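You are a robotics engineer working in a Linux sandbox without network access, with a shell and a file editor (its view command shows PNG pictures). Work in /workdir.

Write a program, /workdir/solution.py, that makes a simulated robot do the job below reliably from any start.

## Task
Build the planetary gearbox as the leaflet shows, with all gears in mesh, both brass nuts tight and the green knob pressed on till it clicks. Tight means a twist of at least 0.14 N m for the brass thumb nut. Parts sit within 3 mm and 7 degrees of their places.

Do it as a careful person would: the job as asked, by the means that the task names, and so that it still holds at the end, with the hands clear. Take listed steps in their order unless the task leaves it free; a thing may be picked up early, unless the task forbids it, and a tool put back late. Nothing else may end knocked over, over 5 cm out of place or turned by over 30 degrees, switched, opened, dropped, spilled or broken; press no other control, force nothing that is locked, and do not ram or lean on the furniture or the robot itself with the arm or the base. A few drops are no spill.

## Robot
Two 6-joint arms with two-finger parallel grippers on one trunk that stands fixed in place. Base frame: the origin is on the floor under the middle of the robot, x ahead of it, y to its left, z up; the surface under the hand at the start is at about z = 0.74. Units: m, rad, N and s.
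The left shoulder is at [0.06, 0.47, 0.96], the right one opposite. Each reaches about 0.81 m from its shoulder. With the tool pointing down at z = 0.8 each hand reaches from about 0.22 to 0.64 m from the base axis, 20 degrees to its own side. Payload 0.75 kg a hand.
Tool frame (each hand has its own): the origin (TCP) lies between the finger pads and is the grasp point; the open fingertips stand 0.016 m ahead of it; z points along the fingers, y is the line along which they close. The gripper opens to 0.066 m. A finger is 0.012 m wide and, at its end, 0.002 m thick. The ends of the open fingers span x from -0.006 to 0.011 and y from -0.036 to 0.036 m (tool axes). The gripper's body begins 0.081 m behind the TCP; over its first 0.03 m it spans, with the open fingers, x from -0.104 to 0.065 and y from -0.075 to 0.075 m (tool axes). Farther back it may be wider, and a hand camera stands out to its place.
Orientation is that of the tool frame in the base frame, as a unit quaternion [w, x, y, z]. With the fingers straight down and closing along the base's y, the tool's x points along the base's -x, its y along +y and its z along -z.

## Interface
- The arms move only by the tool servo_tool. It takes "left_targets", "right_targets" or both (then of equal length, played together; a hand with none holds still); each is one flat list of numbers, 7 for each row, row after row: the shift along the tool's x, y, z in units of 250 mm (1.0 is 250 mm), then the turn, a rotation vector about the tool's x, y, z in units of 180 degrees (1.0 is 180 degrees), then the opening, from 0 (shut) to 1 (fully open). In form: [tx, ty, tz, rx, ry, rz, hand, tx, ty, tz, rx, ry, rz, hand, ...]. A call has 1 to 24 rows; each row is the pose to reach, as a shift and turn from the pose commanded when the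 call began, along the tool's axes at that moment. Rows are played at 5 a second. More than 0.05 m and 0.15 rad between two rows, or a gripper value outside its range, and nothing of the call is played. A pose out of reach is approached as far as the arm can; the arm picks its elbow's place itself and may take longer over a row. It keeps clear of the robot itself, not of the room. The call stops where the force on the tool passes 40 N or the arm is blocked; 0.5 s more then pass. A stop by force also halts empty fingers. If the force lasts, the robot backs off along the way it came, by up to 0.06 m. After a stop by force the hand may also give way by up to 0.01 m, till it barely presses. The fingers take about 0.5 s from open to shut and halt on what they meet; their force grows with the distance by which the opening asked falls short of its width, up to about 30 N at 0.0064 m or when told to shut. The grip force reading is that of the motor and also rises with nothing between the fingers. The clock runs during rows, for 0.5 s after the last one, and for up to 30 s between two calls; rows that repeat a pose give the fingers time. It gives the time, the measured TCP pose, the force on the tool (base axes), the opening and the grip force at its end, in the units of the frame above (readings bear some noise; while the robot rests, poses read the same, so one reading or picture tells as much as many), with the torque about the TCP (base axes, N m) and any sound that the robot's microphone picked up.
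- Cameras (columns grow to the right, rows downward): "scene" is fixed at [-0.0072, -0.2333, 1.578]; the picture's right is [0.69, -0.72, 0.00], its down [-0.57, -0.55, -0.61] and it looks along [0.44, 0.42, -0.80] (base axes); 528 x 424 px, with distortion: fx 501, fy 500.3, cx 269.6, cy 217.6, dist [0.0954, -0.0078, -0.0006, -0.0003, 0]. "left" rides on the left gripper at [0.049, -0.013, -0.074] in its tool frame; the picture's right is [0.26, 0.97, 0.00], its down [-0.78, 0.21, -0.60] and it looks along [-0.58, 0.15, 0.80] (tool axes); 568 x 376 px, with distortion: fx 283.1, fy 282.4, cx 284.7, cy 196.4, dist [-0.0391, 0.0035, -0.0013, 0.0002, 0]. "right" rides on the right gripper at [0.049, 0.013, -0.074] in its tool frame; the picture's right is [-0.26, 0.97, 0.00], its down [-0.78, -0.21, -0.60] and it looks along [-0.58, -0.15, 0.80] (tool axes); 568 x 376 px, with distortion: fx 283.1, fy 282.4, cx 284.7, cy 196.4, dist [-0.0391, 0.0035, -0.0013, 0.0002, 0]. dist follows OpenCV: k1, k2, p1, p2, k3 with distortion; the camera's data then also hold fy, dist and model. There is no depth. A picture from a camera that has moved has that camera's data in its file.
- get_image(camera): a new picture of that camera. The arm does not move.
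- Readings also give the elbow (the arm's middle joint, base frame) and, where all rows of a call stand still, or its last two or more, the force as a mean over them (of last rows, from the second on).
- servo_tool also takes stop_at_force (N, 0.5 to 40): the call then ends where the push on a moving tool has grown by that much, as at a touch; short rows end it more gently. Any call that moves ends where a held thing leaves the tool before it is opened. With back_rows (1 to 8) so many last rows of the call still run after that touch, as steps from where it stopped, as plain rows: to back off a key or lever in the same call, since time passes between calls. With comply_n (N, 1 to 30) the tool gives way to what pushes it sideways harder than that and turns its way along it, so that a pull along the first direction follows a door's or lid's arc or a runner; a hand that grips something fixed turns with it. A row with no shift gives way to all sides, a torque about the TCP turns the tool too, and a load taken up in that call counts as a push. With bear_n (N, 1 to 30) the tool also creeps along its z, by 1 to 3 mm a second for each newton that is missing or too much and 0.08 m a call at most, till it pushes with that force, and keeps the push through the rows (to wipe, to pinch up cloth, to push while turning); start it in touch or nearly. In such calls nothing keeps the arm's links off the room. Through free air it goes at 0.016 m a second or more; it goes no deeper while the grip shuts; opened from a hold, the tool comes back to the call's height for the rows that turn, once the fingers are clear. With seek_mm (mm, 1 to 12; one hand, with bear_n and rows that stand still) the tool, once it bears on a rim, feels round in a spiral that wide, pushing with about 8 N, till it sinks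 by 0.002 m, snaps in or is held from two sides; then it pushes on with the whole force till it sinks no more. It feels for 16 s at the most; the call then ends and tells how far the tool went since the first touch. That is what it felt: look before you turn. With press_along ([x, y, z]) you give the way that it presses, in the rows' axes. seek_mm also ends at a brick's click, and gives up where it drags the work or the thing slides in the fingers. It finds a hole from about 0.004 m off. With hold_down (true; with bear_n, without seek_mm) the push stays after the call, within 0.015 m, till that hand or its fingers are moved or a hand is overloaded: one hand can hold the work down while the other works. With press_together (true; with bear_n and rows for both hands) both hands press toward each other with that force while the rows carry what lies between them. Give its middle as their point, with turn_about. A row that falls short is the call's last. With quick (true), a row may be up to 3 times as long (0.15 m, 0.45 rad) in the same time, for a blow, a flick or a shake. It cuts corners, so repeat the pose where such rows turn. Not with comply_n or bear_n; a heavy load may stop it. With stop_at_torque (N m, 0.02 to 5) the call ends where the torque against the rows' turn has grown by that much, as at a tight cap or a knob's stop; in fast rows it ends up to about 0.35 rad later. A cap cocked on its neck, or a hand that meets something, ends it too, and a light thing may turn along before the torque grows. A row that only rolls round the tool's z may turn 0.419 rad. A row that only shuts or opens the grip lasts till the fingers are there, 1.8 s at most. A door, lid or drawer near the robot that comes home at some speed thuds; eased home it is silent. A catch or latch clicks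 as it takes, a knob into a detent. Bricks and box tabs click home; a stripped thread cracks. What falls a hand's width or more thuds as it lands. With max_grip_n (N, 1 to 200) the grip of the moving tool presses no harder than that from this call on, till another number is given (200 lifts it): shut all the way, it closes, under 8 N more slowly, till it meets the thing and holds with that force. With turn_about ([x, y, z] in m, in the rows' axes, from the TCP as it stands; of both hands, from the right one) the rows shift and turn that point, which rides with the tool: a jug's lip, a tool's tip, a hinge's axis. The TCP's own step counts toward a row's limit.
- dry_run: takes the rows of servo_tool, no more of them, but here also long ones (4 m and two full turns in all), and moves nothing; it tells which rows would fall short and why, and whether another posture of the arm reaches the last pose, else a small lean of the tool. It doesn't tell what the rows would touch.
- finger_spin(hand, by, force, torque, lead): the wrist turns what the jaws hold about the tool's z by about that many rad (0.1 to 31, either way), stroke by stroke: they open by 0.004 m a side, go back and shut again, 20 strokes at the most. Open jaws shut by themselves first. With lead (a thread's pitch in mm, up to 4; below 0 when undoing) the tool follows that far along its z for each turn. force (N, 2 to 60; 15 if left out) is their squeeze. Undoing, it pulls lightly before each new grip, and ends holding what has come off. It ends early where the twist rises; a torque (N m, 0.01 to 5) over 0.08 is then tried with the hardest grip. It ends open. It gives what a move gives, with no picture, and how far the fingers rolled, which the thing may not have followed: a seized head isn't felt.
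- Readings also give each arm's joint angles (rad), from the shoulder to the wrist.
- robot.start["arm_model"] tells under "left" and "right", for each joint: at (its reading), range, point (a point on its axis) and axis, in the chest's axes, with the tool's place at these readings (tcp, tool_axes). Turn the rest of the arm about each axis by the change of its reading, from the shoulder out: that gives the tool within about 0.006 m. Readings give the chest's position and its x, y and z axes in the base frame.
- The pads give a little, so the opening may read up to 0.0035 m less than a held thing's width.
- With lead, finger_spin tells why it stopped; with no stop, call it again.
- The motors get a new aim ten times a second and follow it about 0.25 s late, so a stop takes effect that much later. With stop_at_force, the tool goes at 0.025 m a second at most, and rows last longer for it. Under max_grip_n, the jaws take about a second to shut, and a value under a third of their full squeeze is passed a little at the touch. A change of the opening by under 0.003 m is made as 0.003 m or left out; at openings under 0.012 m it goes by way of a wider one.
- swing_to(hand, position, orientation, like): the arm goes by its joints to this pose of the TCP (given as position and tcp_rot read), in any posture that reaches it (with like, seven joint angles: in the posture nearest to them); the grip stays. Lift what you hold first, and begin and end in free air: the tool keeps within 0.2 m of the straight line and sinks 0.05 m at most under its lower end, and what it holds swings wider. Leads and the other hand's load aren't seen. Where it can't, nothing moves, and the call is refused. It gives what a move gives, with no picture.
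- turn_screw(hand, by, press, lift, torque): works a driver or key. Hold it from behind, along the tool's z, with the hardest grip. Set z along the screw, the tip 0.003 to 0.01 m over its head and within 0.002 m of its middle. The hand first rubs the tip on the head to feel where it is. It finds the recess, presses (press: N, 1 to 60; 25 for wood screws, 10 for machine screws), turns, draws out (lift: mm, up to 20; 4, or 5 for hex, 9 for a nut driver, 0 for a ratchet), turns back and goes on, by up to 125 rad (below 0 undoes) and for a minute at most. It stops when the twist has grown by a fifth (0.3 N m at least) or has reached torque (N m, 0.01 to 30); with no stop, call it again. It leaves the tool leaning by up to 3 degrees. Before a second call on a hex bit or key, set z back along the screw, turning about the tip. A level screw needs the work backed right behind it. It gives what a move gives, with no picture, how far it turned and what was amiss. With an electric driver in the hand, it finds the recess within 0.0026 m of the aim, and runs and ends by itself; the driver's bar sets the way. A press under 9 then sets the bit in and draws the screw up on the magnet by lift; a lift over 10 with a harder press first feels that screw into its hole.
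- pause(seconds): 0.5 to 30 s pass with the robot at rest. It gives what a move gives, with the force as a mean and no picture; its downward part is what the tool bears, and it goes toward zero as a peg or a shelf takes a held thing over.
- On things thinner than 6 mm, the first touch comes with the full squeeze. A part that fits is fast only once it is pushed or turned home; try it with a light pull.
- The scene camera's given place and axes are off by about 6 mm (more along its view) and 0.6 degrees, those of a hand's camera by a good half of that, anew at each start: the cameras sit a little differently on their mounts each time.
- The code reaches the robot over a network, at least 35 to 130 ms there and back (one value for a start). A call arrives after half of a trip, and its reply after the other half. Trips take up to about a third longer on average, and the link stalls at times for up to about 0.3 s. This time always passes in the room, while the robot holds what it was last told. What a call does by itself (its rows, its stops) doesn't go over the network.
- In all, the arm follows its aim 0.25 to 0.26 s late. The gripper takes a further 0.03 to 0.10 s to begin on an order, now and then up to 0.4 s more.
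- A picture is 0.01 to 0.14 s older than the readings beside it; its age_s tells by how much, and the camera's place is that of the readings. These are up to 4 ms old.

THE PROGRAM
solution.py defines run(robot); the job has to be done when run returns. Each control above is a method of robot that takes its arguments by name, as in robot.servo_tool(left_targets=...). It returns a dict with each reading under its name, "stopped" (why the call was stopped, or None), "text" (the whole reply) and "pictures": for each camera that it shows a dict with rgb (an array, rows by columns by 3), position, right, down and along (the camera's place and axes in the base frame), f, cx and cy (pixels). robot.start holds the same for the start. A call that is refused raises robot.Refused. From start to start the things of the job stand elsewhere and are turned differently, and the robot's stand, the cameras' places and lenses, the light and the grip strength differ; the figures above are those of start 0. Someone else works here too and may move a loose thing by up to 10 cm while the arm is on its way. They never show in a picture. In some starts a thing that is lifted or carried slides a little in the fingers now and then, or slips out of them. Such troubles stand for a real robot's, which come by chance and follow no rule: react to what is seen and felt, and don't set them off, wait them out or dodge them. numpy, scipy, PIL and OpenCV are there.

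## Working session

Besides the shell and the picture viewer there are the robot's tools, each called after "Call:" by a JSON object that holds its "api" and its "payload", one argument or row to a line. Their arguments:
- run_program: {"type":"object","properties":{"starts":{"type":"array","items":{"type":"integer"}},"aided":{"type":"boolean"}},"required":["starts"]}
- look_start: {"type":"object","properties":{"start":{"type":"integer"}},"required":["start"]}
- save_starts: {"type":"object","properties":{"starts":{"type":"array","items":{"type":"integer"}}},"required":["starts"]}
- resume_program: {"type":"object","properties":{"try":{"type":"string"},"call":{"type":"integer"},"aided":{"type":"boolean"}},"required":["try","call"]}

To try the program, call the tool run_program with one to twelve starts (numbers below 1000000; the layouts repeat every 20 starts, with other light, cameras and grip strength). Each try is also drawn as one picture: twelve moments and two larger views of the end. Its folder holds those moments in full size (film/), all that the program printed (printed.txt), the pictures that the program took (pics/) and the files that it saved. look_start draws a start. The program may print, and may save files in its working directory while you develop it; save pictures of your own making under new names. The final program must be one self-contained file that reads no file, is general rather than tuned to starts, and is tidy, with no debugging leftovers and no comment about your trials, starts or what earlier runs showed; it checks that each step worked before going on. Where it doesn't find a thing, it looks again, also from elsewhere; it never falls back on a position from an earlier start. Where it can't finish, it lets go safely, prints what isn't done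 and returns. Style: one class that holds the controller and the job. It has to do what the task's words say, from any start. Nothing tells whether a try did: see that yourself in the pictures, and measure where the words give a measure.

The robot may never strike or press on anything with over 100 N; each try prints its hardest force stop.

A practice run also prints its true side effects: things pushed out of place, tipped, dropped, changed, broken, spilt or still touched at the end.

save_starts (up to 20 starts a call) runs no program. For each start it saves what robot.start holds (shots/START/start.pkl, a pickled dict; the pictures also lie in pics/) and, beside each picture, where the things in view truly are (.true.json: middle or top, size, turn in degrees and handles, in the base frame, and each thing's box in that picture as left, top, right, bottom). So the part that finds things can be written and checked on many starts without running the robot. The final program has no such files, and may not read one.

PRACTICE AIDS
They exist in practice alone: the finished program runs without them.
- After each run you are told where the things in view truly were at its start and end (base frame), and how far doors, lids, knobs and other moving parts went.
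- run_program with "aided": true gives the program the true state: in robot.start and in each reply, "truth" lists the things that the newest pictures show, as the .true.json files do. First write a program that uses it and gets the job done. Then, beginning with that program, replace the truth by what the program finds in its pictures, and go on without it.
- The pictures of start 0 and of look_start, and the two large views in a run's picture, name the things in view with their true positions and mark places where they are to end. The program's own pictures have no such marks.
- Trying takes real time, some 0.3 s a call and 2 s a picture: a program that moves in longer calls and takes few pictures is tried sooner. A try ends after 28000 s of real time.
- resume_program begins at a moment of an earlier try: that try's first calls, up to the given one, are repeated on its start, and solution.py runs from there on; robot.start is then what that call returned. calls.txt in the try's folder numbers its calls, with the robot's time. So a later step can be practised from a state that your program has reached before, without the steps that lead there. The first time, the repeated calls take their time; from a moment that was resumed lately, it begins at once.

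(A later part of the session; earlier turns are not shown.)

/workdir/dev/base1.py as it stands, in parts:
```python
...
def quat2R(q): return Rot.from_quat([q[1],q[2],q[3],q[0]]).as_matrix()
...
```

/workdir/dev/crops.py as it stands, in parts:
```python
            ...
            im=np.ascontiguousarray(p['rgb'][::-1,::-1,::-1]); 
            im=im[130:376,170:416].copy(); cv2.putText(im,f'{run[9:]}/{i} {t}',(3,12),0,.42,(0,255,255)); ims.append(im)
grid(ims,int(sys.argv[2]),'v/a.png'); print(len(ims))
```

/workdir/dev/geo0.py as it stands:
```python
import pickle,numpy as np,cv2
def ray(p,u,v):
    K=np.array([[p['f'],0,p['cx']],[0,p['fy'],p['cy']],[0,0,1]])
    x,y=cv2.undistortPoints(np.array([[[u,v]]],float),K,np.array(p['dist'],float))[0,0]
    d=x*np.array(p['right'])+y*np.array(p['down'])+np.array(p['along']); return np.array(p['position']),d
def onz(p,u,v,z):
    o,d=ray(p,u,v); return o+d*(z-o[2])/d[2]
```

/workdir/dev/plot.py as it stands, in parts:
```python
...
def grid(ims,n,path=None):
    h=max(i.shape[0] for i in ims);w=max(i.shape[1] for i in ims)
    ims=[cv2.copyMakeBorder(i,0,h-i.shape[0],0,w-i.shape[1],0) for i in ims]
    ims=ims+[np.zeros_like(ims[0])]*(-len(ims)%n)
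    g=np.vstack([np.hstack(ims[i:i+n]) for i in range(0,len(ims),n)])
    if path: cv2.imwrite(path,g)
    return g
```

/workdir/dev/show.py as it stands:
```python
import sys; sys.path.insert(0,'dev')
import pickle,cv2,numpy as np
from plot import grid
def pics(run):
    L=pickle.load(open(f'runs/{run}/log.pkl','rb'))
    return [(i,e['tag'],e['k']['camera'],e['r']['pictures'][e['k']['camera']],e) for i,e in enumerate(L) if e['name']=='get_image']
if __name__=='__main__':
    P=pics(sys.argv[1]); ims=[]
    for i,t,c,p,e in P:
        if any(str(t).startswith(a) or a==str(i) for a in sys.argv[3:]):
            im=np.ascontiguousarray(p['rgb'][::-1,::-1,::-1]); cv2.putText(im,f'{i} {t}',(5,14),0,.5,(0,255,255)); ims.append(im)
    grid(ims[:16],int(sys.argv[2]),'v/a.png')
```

View /workdir/v/a.png

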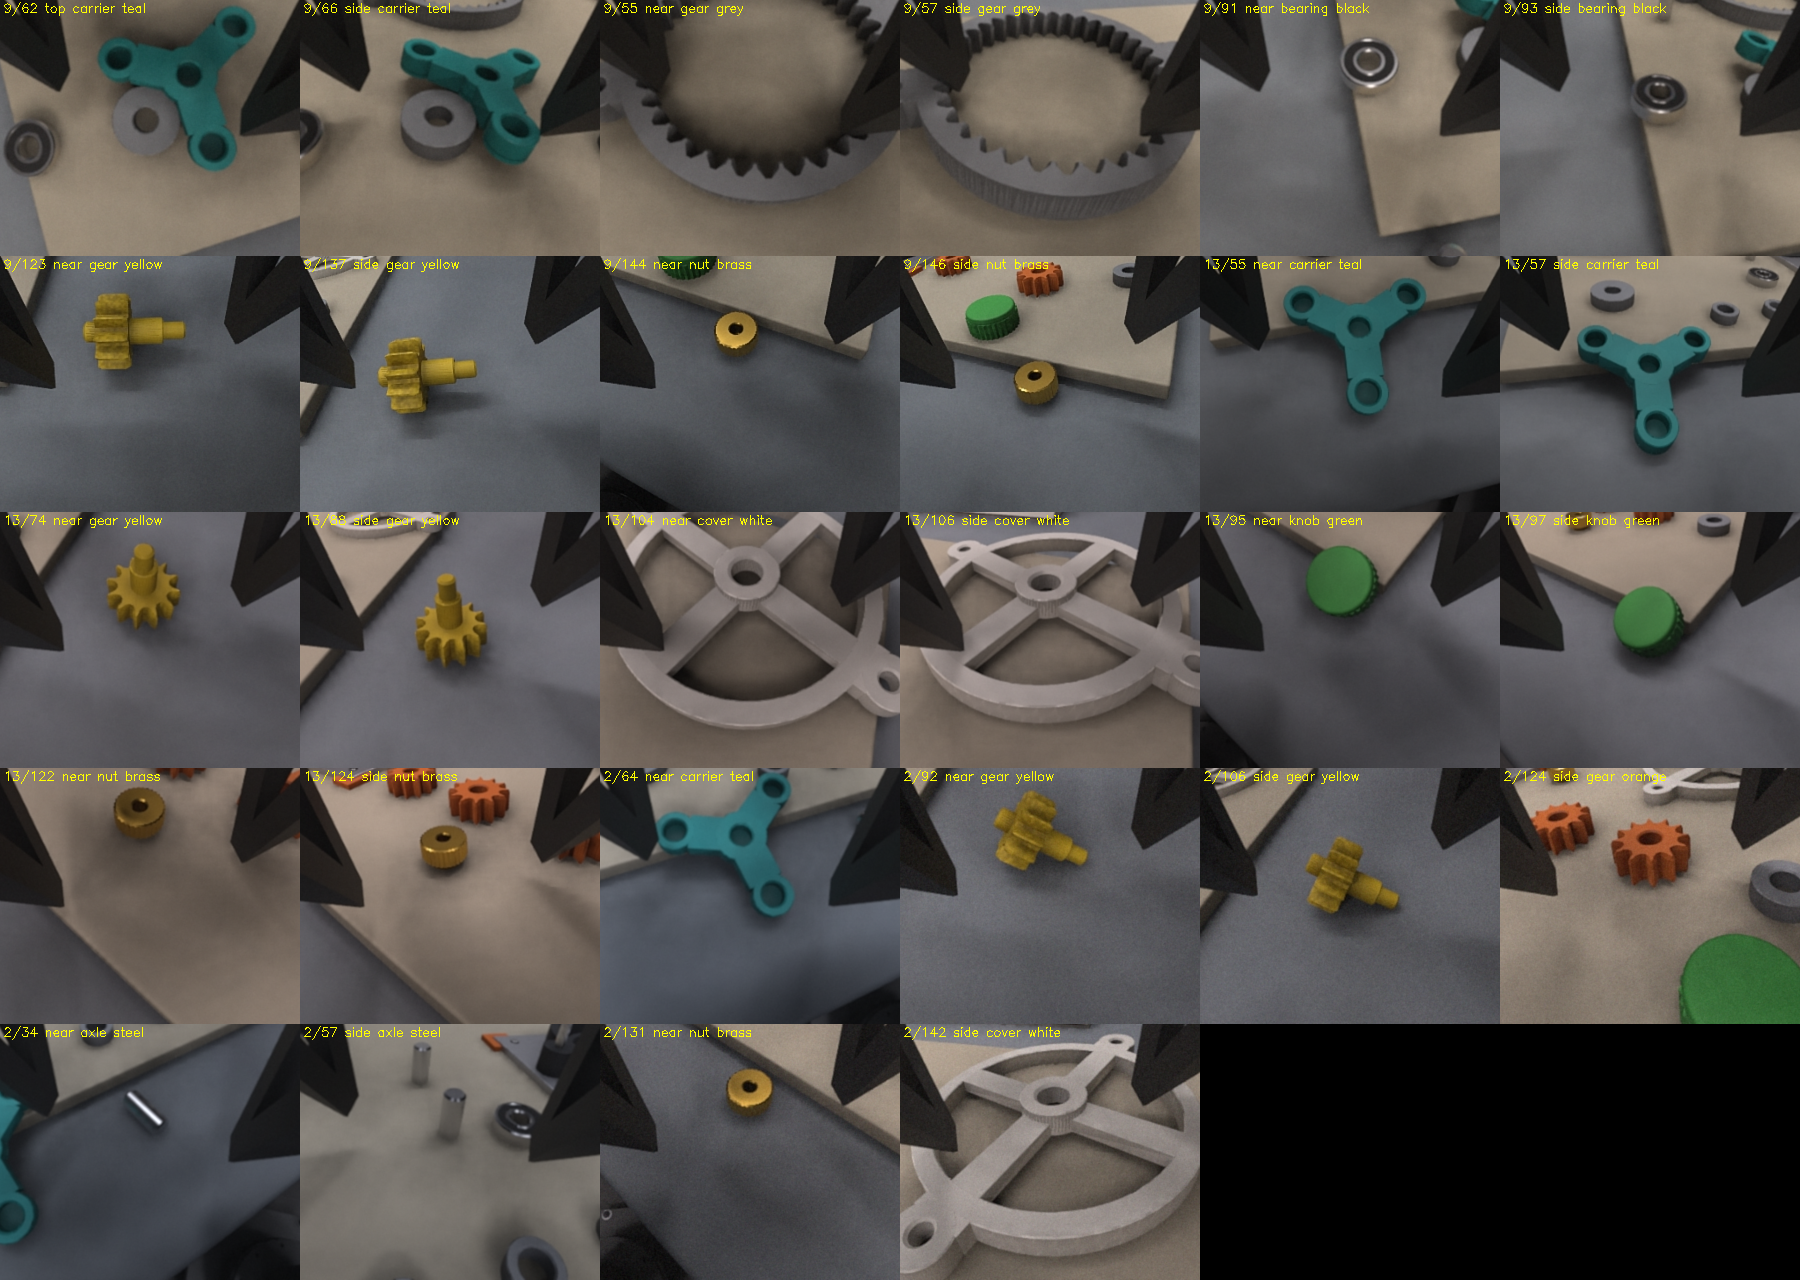

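```bash
mkdir -p /workdir/src; cd /workdir; cat > src/a_math.py <<'E'
"""Assembles the planetary gearbox kit with two arms, guided by the hand cameras.

Lengths are in mm. The work frame has its origin on the top of the kit board, under the
middle of the housing, with x away from the robot and z up. Poses are 4 x 4 matrices.
"""
from types import SimpleNamespace as Record

import cv2
import numpy as np
from scipy.spatial import ConvexHull
from scipy.spatial.transform import Rotation

DEG = np.pi / 180
UP = np.array([0.0, 0.0, 1.0])


# ---------------------------------------------------------------- poses

def unit(v):
    return v / (np.linalg.norm(v, axis=-1, keepdims=True) + 1e-12)


def wrap(angle, period=2 * np.pi):
    return (angle + period / 2) % period - period / 2


def pose(rotation=None, place=(0, 0, 0)):
    t = np.eye(4)
    if rotation is not None:
        t[:3, :3] = rotation
    t[:3, 3] = place
    return t


def shift(x=0.0, y=0.0, z=0.0):
    return pose(None, (x, y, z))


def turn(x=0.0, y=0.0, z=0.0):
    return pose(cv2.Rodrigues(np.array([x, y, z], float))[0])


def inv(t):
    return pose(t[:3, :3].T, -t[:3, :3].T @ t[:3, 3])


def carry(t, points):
    return np.asarray(points) @ t[:3, :3].T + t[:3, 3]


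def step(v):
    """The pose of a shift v[:3] and a rotation vector v[3:]."""
    return shift(*v[:3]) @ turn(*v[3:])


def gap(a, b):
    """The step that leads from pose a to pose b, in the axes of a."""
    d = inv(a) @ b
    return np.r_[d[:3, 3], Rotation.from_matrix(d[:3, :3]).as_rotvec()]


def tilt(t):
    return np.arccos(np.clip(t[2, 2], -1, 1))


def heading(t):
    return np.arctan2(t[1, 0] - t[0, 1], t[0, 0] + t[1, 1])


E
cat > src/b_shape.py <<'E'
# ---------------------------------------------------------------- shapes

def disc(radius, x=0.0, y=0.0):
    a = np.linspace(0, 2 * np.pi, max(32, int(4 * radius)), endpoint=False)
    return np.c_[x + radius * np.cos(a), y + radius * np.sin(a)]


def box(x0, x1, y0, y1):
    return np.array([[x0, y0], [x1, y0], [x1, y1], [x0, y1]], float)


def spun(outline, angle):
    return outline @ turn(z=angle)[:2, :2].T


def cogs(count, flank):
    """An outline with a lobe on the x axis; flank lists (radius, half width), inside first."""
    half = np.array([[np.sqrt(r * r - w * w), -w] for r, w in flank])
    lobe = np.r_[half, half[::-1] * [1, -1]]
    return np.vstack([spun(lobe, 2 * np.pi * k / count) for k in range(count)])


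def filled(shape, points, margin=0.0):
    """Which points (in the shape's frame) lie in it; the margin thickens it along z."""
    cell = shape.cell_of(points[..., 0], points[..., 1])
    z = points[..., 2]
    return (z >= shape.low.take(cell) - margin) & (z <= shape.top.take(cell) + margin)


def make_shape(layers, cell=0.25, spacing=0.8):
    """A solid of prisms (outline, z0, z1, paint, bevel); the paint None cuts the prism away.

    It is kept as a map of its lower and of its upper face, with points along its edges.
    """
    corners = np.vstack([layer[0] for layer in layers])
    solid = [layer for layer in layers if layer[3]]
    lo = np.r_[corners.min(0) - 1, min(layer[1] for layer in solid)]
    hi = np.r_[corners.max(0) + 1, max(layer[2] for layer in solid)]
    nx, ny = np.ceil((hi - lo)[:2] / cell).astype(int) + 1

    def cell_of(x, y):
        column = np.clip(((x - lo[0]) / cell + 0.5).astype(np.int32), 0, nx - 1)
        return np.clip(((y - lo[1]) / cell + 0.5).astype(np.int32), 0, ny - 1) * nx + column

    low, top = np.full((ny, nx), 1e3, np.float32), np.full((ny, nx), -1e3, np.float32)
    paints = np.zeros((ny, nx), np.uint8)
    for outline, z0, z1, paint, _ in layers:
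        mask = np.zeros((ny, nx), np.uint8)
        cv2.fillPoly(mask, [np.round((outline - lo[:2]) / cell * 16).astype(np.int32)], 1, shift=4)
        mask = mask > 0
        if paint:
            paints[mask & (top <= z1)] = list(PAINTS).index(paint)
            low[mask], top[mask] = np.minimum(low[mask], z0), np.maximum(top[mask], z1)
        else:
            from_top, from_below = mask & (top <= z1), mask & (low >= z0)
            top[from_top] = np.minimum(top[from_top], z0)
            low[from_below] = np.maximum(low[from_below], z1)
    shape = Record(lo=lo, hi=hi, low=low, top=top, paints=paints, cell_of=cell_of, walls=[])

    edges = []
    for index, (outline, z0, z1, paint, bevel) in enumerate(layers):
        sides = np.roll(outline, -1, 0) - outline
        outward = np.c_[unit(sides)[:, ::-1] * ([1, -1] if paint else [-1, 1]), np.zeros(len(sides))]
        shape.walls.append(Record(corners=outline, outward=outward, z0=z0 + bevel, z1=z1 - bevel,
                                  index=index))
        counts = np.maximum(1, np.round(np.linalg.norm(sides, axis=1) / spacing).astype(int))
        side = np.repeat(np.arange(len(sides)), counts)
        along = np.concatenate([(np.arange(n) + 0.5) / n for n in counts])
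        flat, normal = outline[side] + sides[side] * along[:, None], outward[side]
        for level, z in enumerate((z0, z1)):
            points = np.c_[flat, np.full(len(flat), z)]
            probes = [points + normal * a + UP * b for a in (-0.45, 0.45) for b in (-0.1, 0.1)]
            full = np.array([filled(shape, probe) for probe in probes])
            inner, outer = (paints.take(cell_of(*probes[k].T[:2])) for k in (0, 2))
            keep = (full.sum(0) % 2 == 1) | (full[0] & full[2] & ~full[1] & (inner != outer))
            cap = np.where(full[0] ^ full[2], 1.0, -1.0)[:, None] * UP
            cut = (full.sum(0) == 1)[:, None] * bevel
            edges.append(np.c_[points, np.cross(UP, normal), normal, cap, cut,
                               np.full(len(flat), 3 * index + level)][keep])
    shape.edges = np.vstack(edges)
    shape.middle = (lo + hi) / 2
    return shape


def outline_points(shape, eye):
    """Points on the edges and wall silhouettes that an eye (in the shape's frame) may see.

    Each row holds the place, the edge's direction, the wall's normal and the edge's number.
    """
    e = shape.edges
    view = unit(eye - e[:, :3])
    wall, cap = (e[:, 6:9] * view).sum(1), (e[:, 9:12] * view).sum(1)
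    on_wall = np.where((wall > 0) & (cap > 0), 0.5, np.abs(cap) > np.abs(wall))
    places = e[:, :3] - e[:, 12:13] * (e[:, 9:12] * on_wall[:, None] + e[:, 6:9] * (1 - on_wall[:, None]))
    rows = [np.c_[places, e[:, 3:9], e[:, 13]]]
    for w in shape.walls:
        levels = np.arange(w.z0 + 0.5, w.z1 - 0.4, 0.8)
        facing = ((eye[:2] - w.corners) * w.outward[:, :2]).sum(1) > 0
        at = np.flatnonzero(facing != np.roll(facing, 1))
        if len(levels) and len(at):
            k = np.repeat(at, len(levels))
            normal = unit(w.outward[k] + w.outward[k - 1])
            points = np.c_[w.corners[k], np.tile(levels, len(at))]
            keep = filled(shape, points - 0.4 * normal) & ~filled(shape, points + 0.5 * normal)
            rows.append(np.c_[points, np.tile(UP, (len(k), 1)), normal,
                              np.full(len(k), 3 * w.index + 2)][keep])
    return np.vstack(rows)


E
python3 - <<'E'
import sys; sys.path.insert(0,'dev')
from show import *
ims=[]
for run,ids in (('006_start9',[4,6,8,12,14,16,18,22,98,100,102,106]),):
    P={i:(t,p) for i,t,c,p,e in pics(run)}
    for i in ids:
        t,p=P[i]; im=np.ascontiguousarray(p['rgb'][::-1,::-1,::-1]); cv2.putText(im,f'{run[9:]}/{i} {t}',(3,12),0,.42,(0,255,255)); ims.append(im)
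grid(ims,3,'v/a.png')
E
```

```text
(no output)
```

View /workdir/v/a.png

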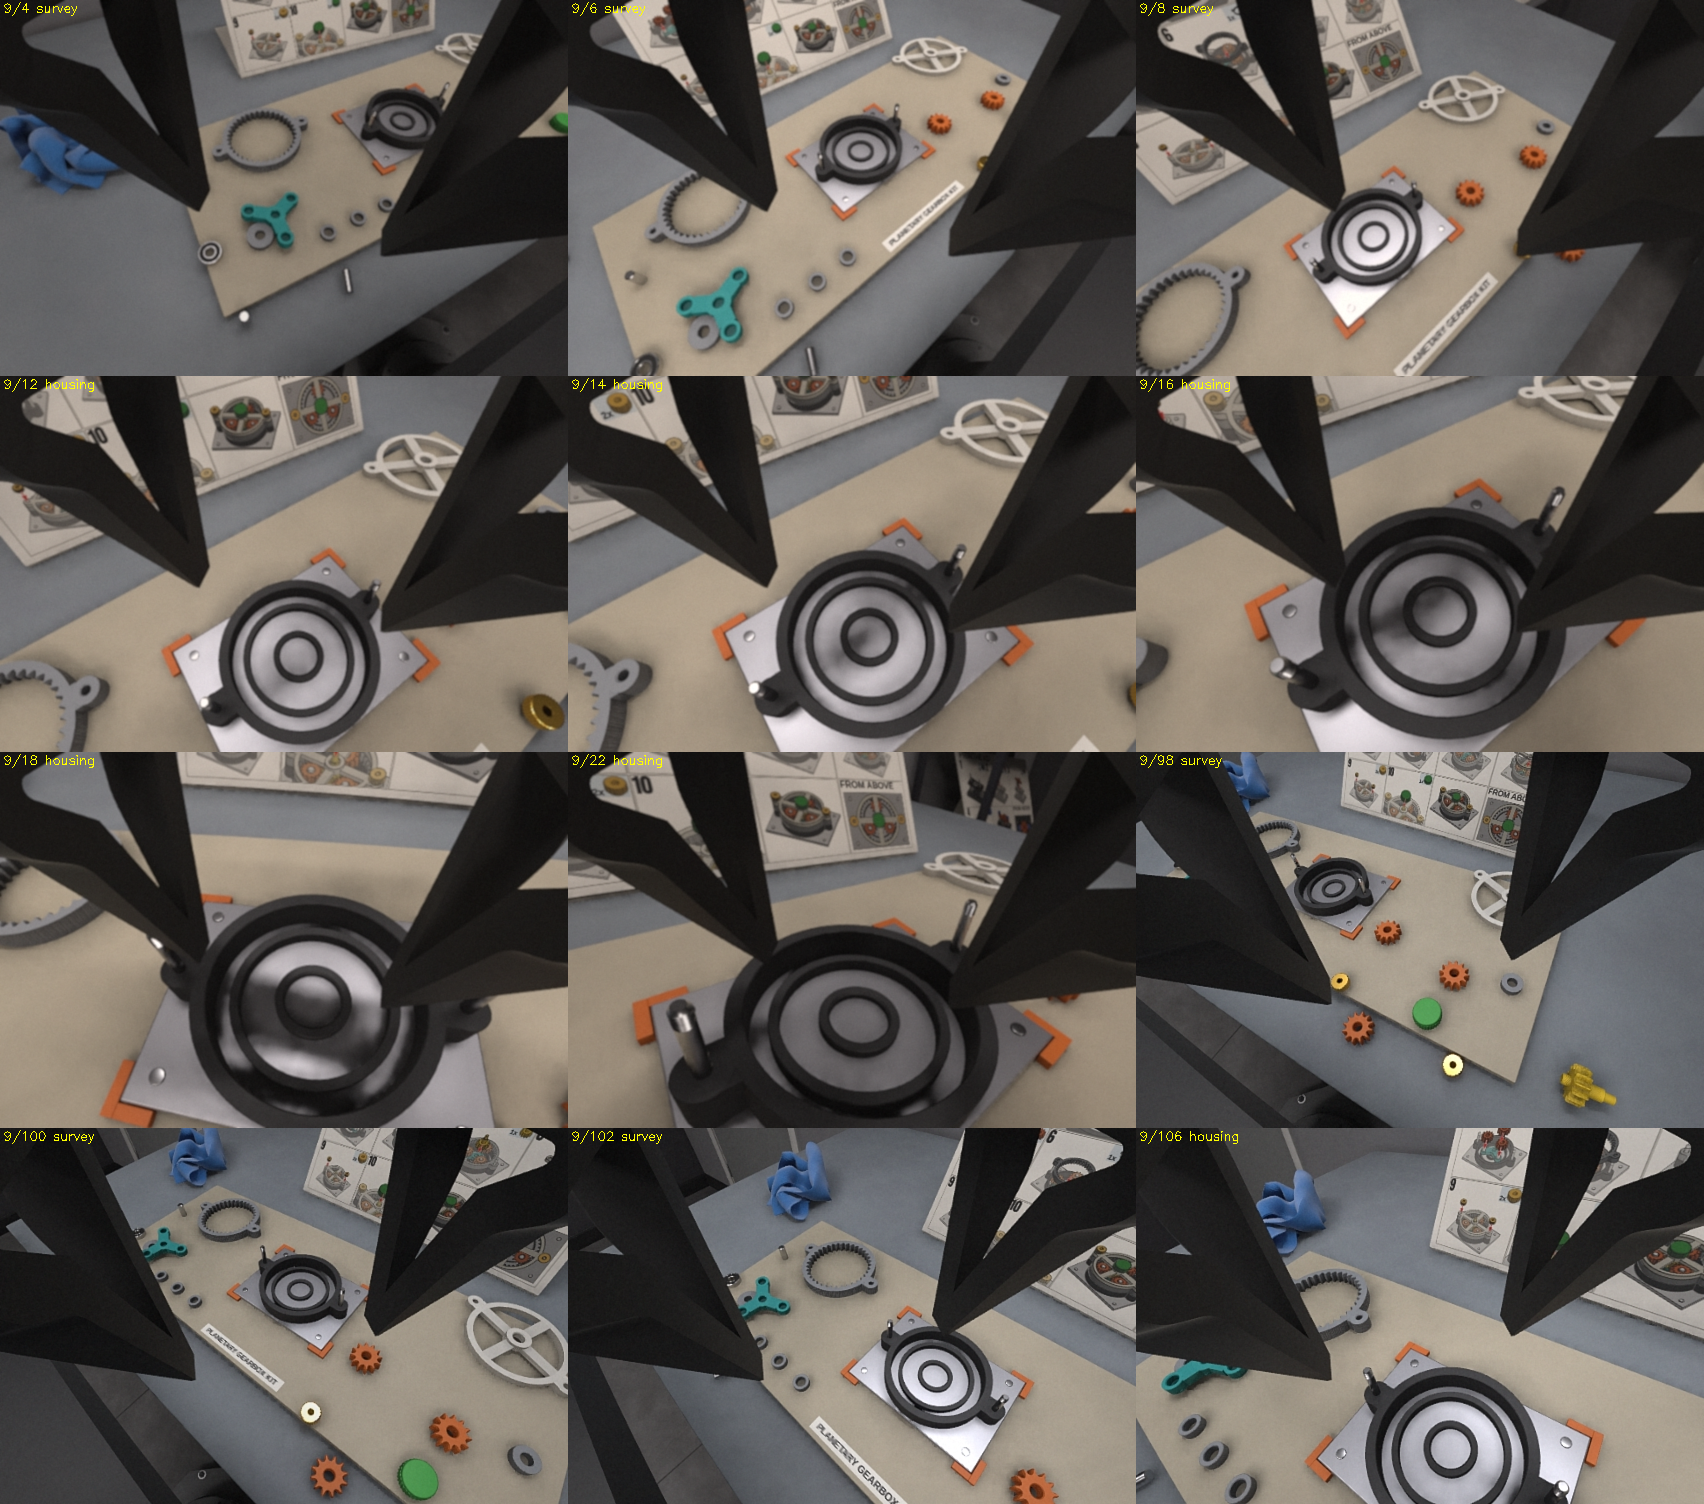

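```bash
cd /workdir; python3 - <<'E'
import sys; sys.path.insert(0,'dev')
from show import *
ims=[]
P={i:(t,p,e) for i,t,c,p,e in pics('006_start13')}
for i in (86,78,82,84):
    t,p,e=P[i]; print(i,e['last']['right_width'])
    im=(255*(p['rgb'][:,:,::-1]/255.)**.5).astype(np.uint8)
    im=cv2.resize(im,None,fx=1.6,fy=1.6,interpolation=cv2.INTER_CUBIC)
    for x in range(0,568,50): cv2.line(im,(int(x*1.6),0),(int(x*1.6),8),(0,255,255)); cv2.putText(im,str(x),(int(x*1.6),20),0,.4,(0,255,255))
    for y in range(0,376,50): cv2.line(im,(0,int(y*1.6)),(8,int(y*1.6)),(0,255,255)); cv2.putText(im,str(y),(10,int(y*1.6)+4),0,.4,(0,255,255))
    for x in range(0,568,50):
        for y in range(0,376,50): cv2.circle(im,(int(x*1.6),int(y*1.6)),1,(0,0,255),-1)
    ims.append(im)
grid(ims,2,'v/a.png')
E
```

```text
86 0.0658
78 0.0329
82 0.0101
84 0.0
```

View /workdir/v/a.png

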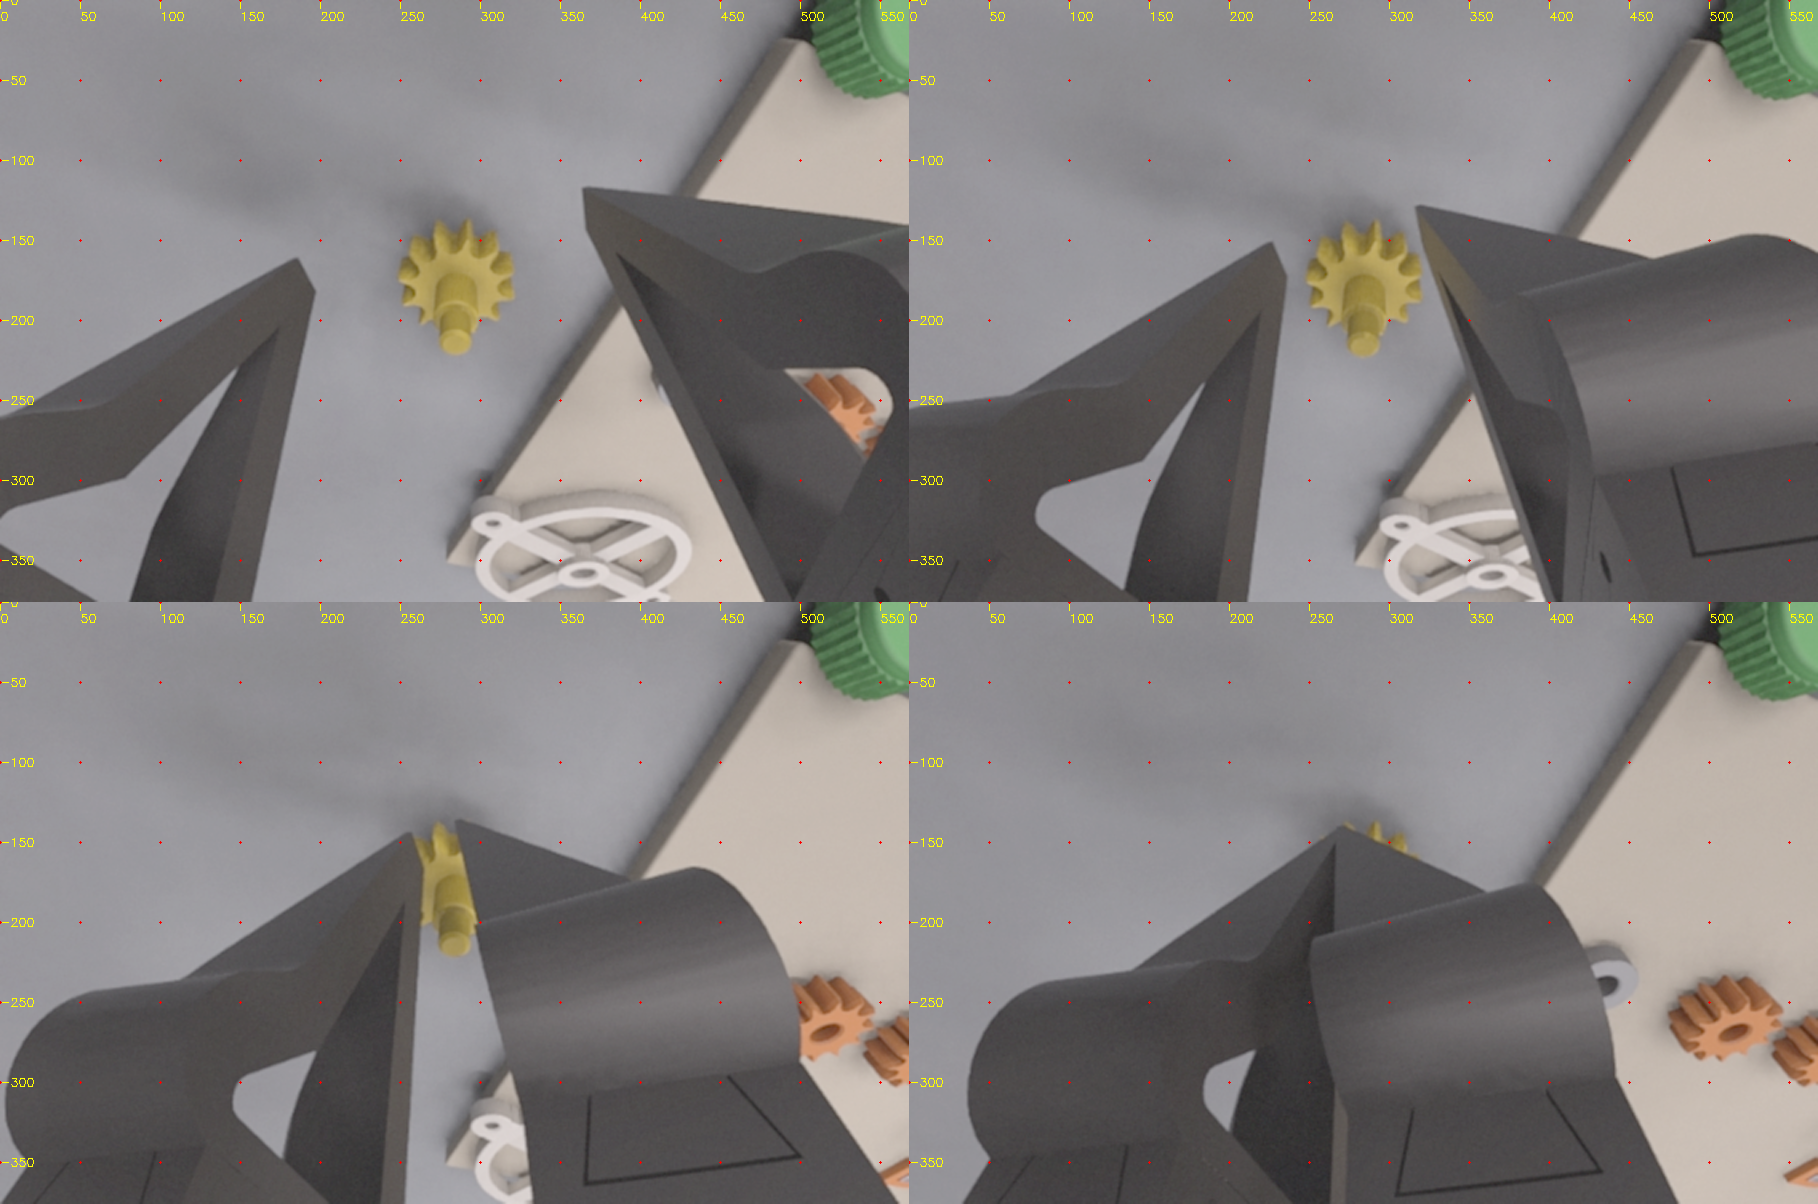

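```bash
cd /workdir; cat > dev/t1.py <<'E'
import sys; sys.path.insert(0,'dev')
from show import *
from base1 import quat2R
from geo0 import ray
P={i:(t,p,e) for i,t,c,p,e in pics('006_start13')}
def r(i,u,v,side):
    t,p,e=P[i]; o,d=ray(p,u,v); L=e['last']; R=quat2R(L['right_tcp_rot']); o=R.T@(o-L['right_position'])*1000; d=R.T@d
    o[1]-=side*L['right_width']*500; return o*[1,side,1],d*[1,side,1]/np.linalg.norm(d)
def tri(name,obs):
    A=np.zeros((3,3));b=np.zeros(3);R=[r(*x) for x in obs]
    for o,d in R: M=np.eye(3)-np.outer(d,d);A+=M;b+=M@o
    x=np.linalg.solve(A,b); print(name,x.round(1),[round(float(np.linalg.norm(np.cross(x-o,d))),2) for o,d in R])
tri('A',[(86,185,161,-1),(78,226,151,-1),(82,255,143,-1),(86,364,117,1),(78,317,128,1),(82,285,135,1)])
tri('B',[(86,197,182,-1),(78,236,173,-1),(86,366,142,1)])
tri('C',[(86,174,204,-1),(78,219,193,-1),(82,252,189,-1),(86,385,157,1)])
tri('D',[(86,70,252,-1),(78,140,239,-1),(82,187,229,-1),(86,470,170,1),(78,362,188,1)])
tri('E',[(86,78,298,-1),(78,146,287,-1)])
tri('top inner',[(78,380,184,1),(82,296,202,1),(84,251,211,1)])
tri('top outer',[(78,530,146,1),(82,436,166,1),(84,388,176,1)])
tri('box corner',[(78,490,347,1),(82,366,364,1),(84,304,370,1)])
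tri('box corner2',[(82,500,346,1),(84,433,356,1)])
tri('outer kink',[(82,500,287,1),(84,441,297,1)])
def plane(name,i,u,v,side,y=0):
    o,d=r(i,u,v,side); print(name,(o+d*(y-o[1])/d[1]).round(1))
plane('-x strut',86,157,375,-1);plane('-x strut',78,212,375,-1);plane('-x strut',86,477,375,1);plane('-x strut',86,420,256,1)
plane('hole',86,0,320,-1);plane('hole',78,79,322,-1);plane('hole',86,62,375,-1)
t,p,e=P[86];L=e['last']; R=quat2R(L['right_tcp_rot']); print(R.T@(np.array(p['position'])-L['right_position'])*1000,R.T@p['right'],R.T@p['down'],R.T@p['along'])
E
python3 dev/t1.py
```

```text
A [12.3 -1.9  6.8] [0.65, 1.08, 2.71, 3.23, 0.71, 0.77]
B [ 7.8 -5.7 -0.7] [1.05, 2.03, 1.01]
C [  7.8  -1.3 -10.7] [1.03, 1.15, 3.0, 2.95]
D [ 21.9   1.9 -40.6] [1.06, 0.46, 2.84, 1.99, 0.81]
E [  9.1   9.3 -40.3] [0.13, 0.13]
top inner [ 26.4   3.1 -45.7] [0.31, 0.64, 0.44]
top outer [ 27.   20.5 -45.2] [0.24, 0.44, 0.3]
box corner [ 19.8   7.6 -62.9] [0.2, 0.48, 0.32]
box corner2 [ 23.3  18.1 -64.4] [0.06, 0.06]
outer kink [ 23.7  20.4 -59.9] [0.06, 0.06]
-x strut [-12.2   0.  -48. ]
-x strut [ -7.2   0.  -51.1]
-x strut [-17.    0.  -52.9]
-x strut [-16.4   0.  -24. ]
hole [ 23.8   0.  -54.9]
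hole [ 25.6   0.  -57.9]
hole [ 10.6   0.  -56.7]
[ 47.71458861  12.7952505  -74.05227612] [-0.25615677  0.96665866 -0.0010311 ] [-0.77683252 -0.20645954 -0.59505701] [-0.57538779 -0.15162685  0.80367476]
```

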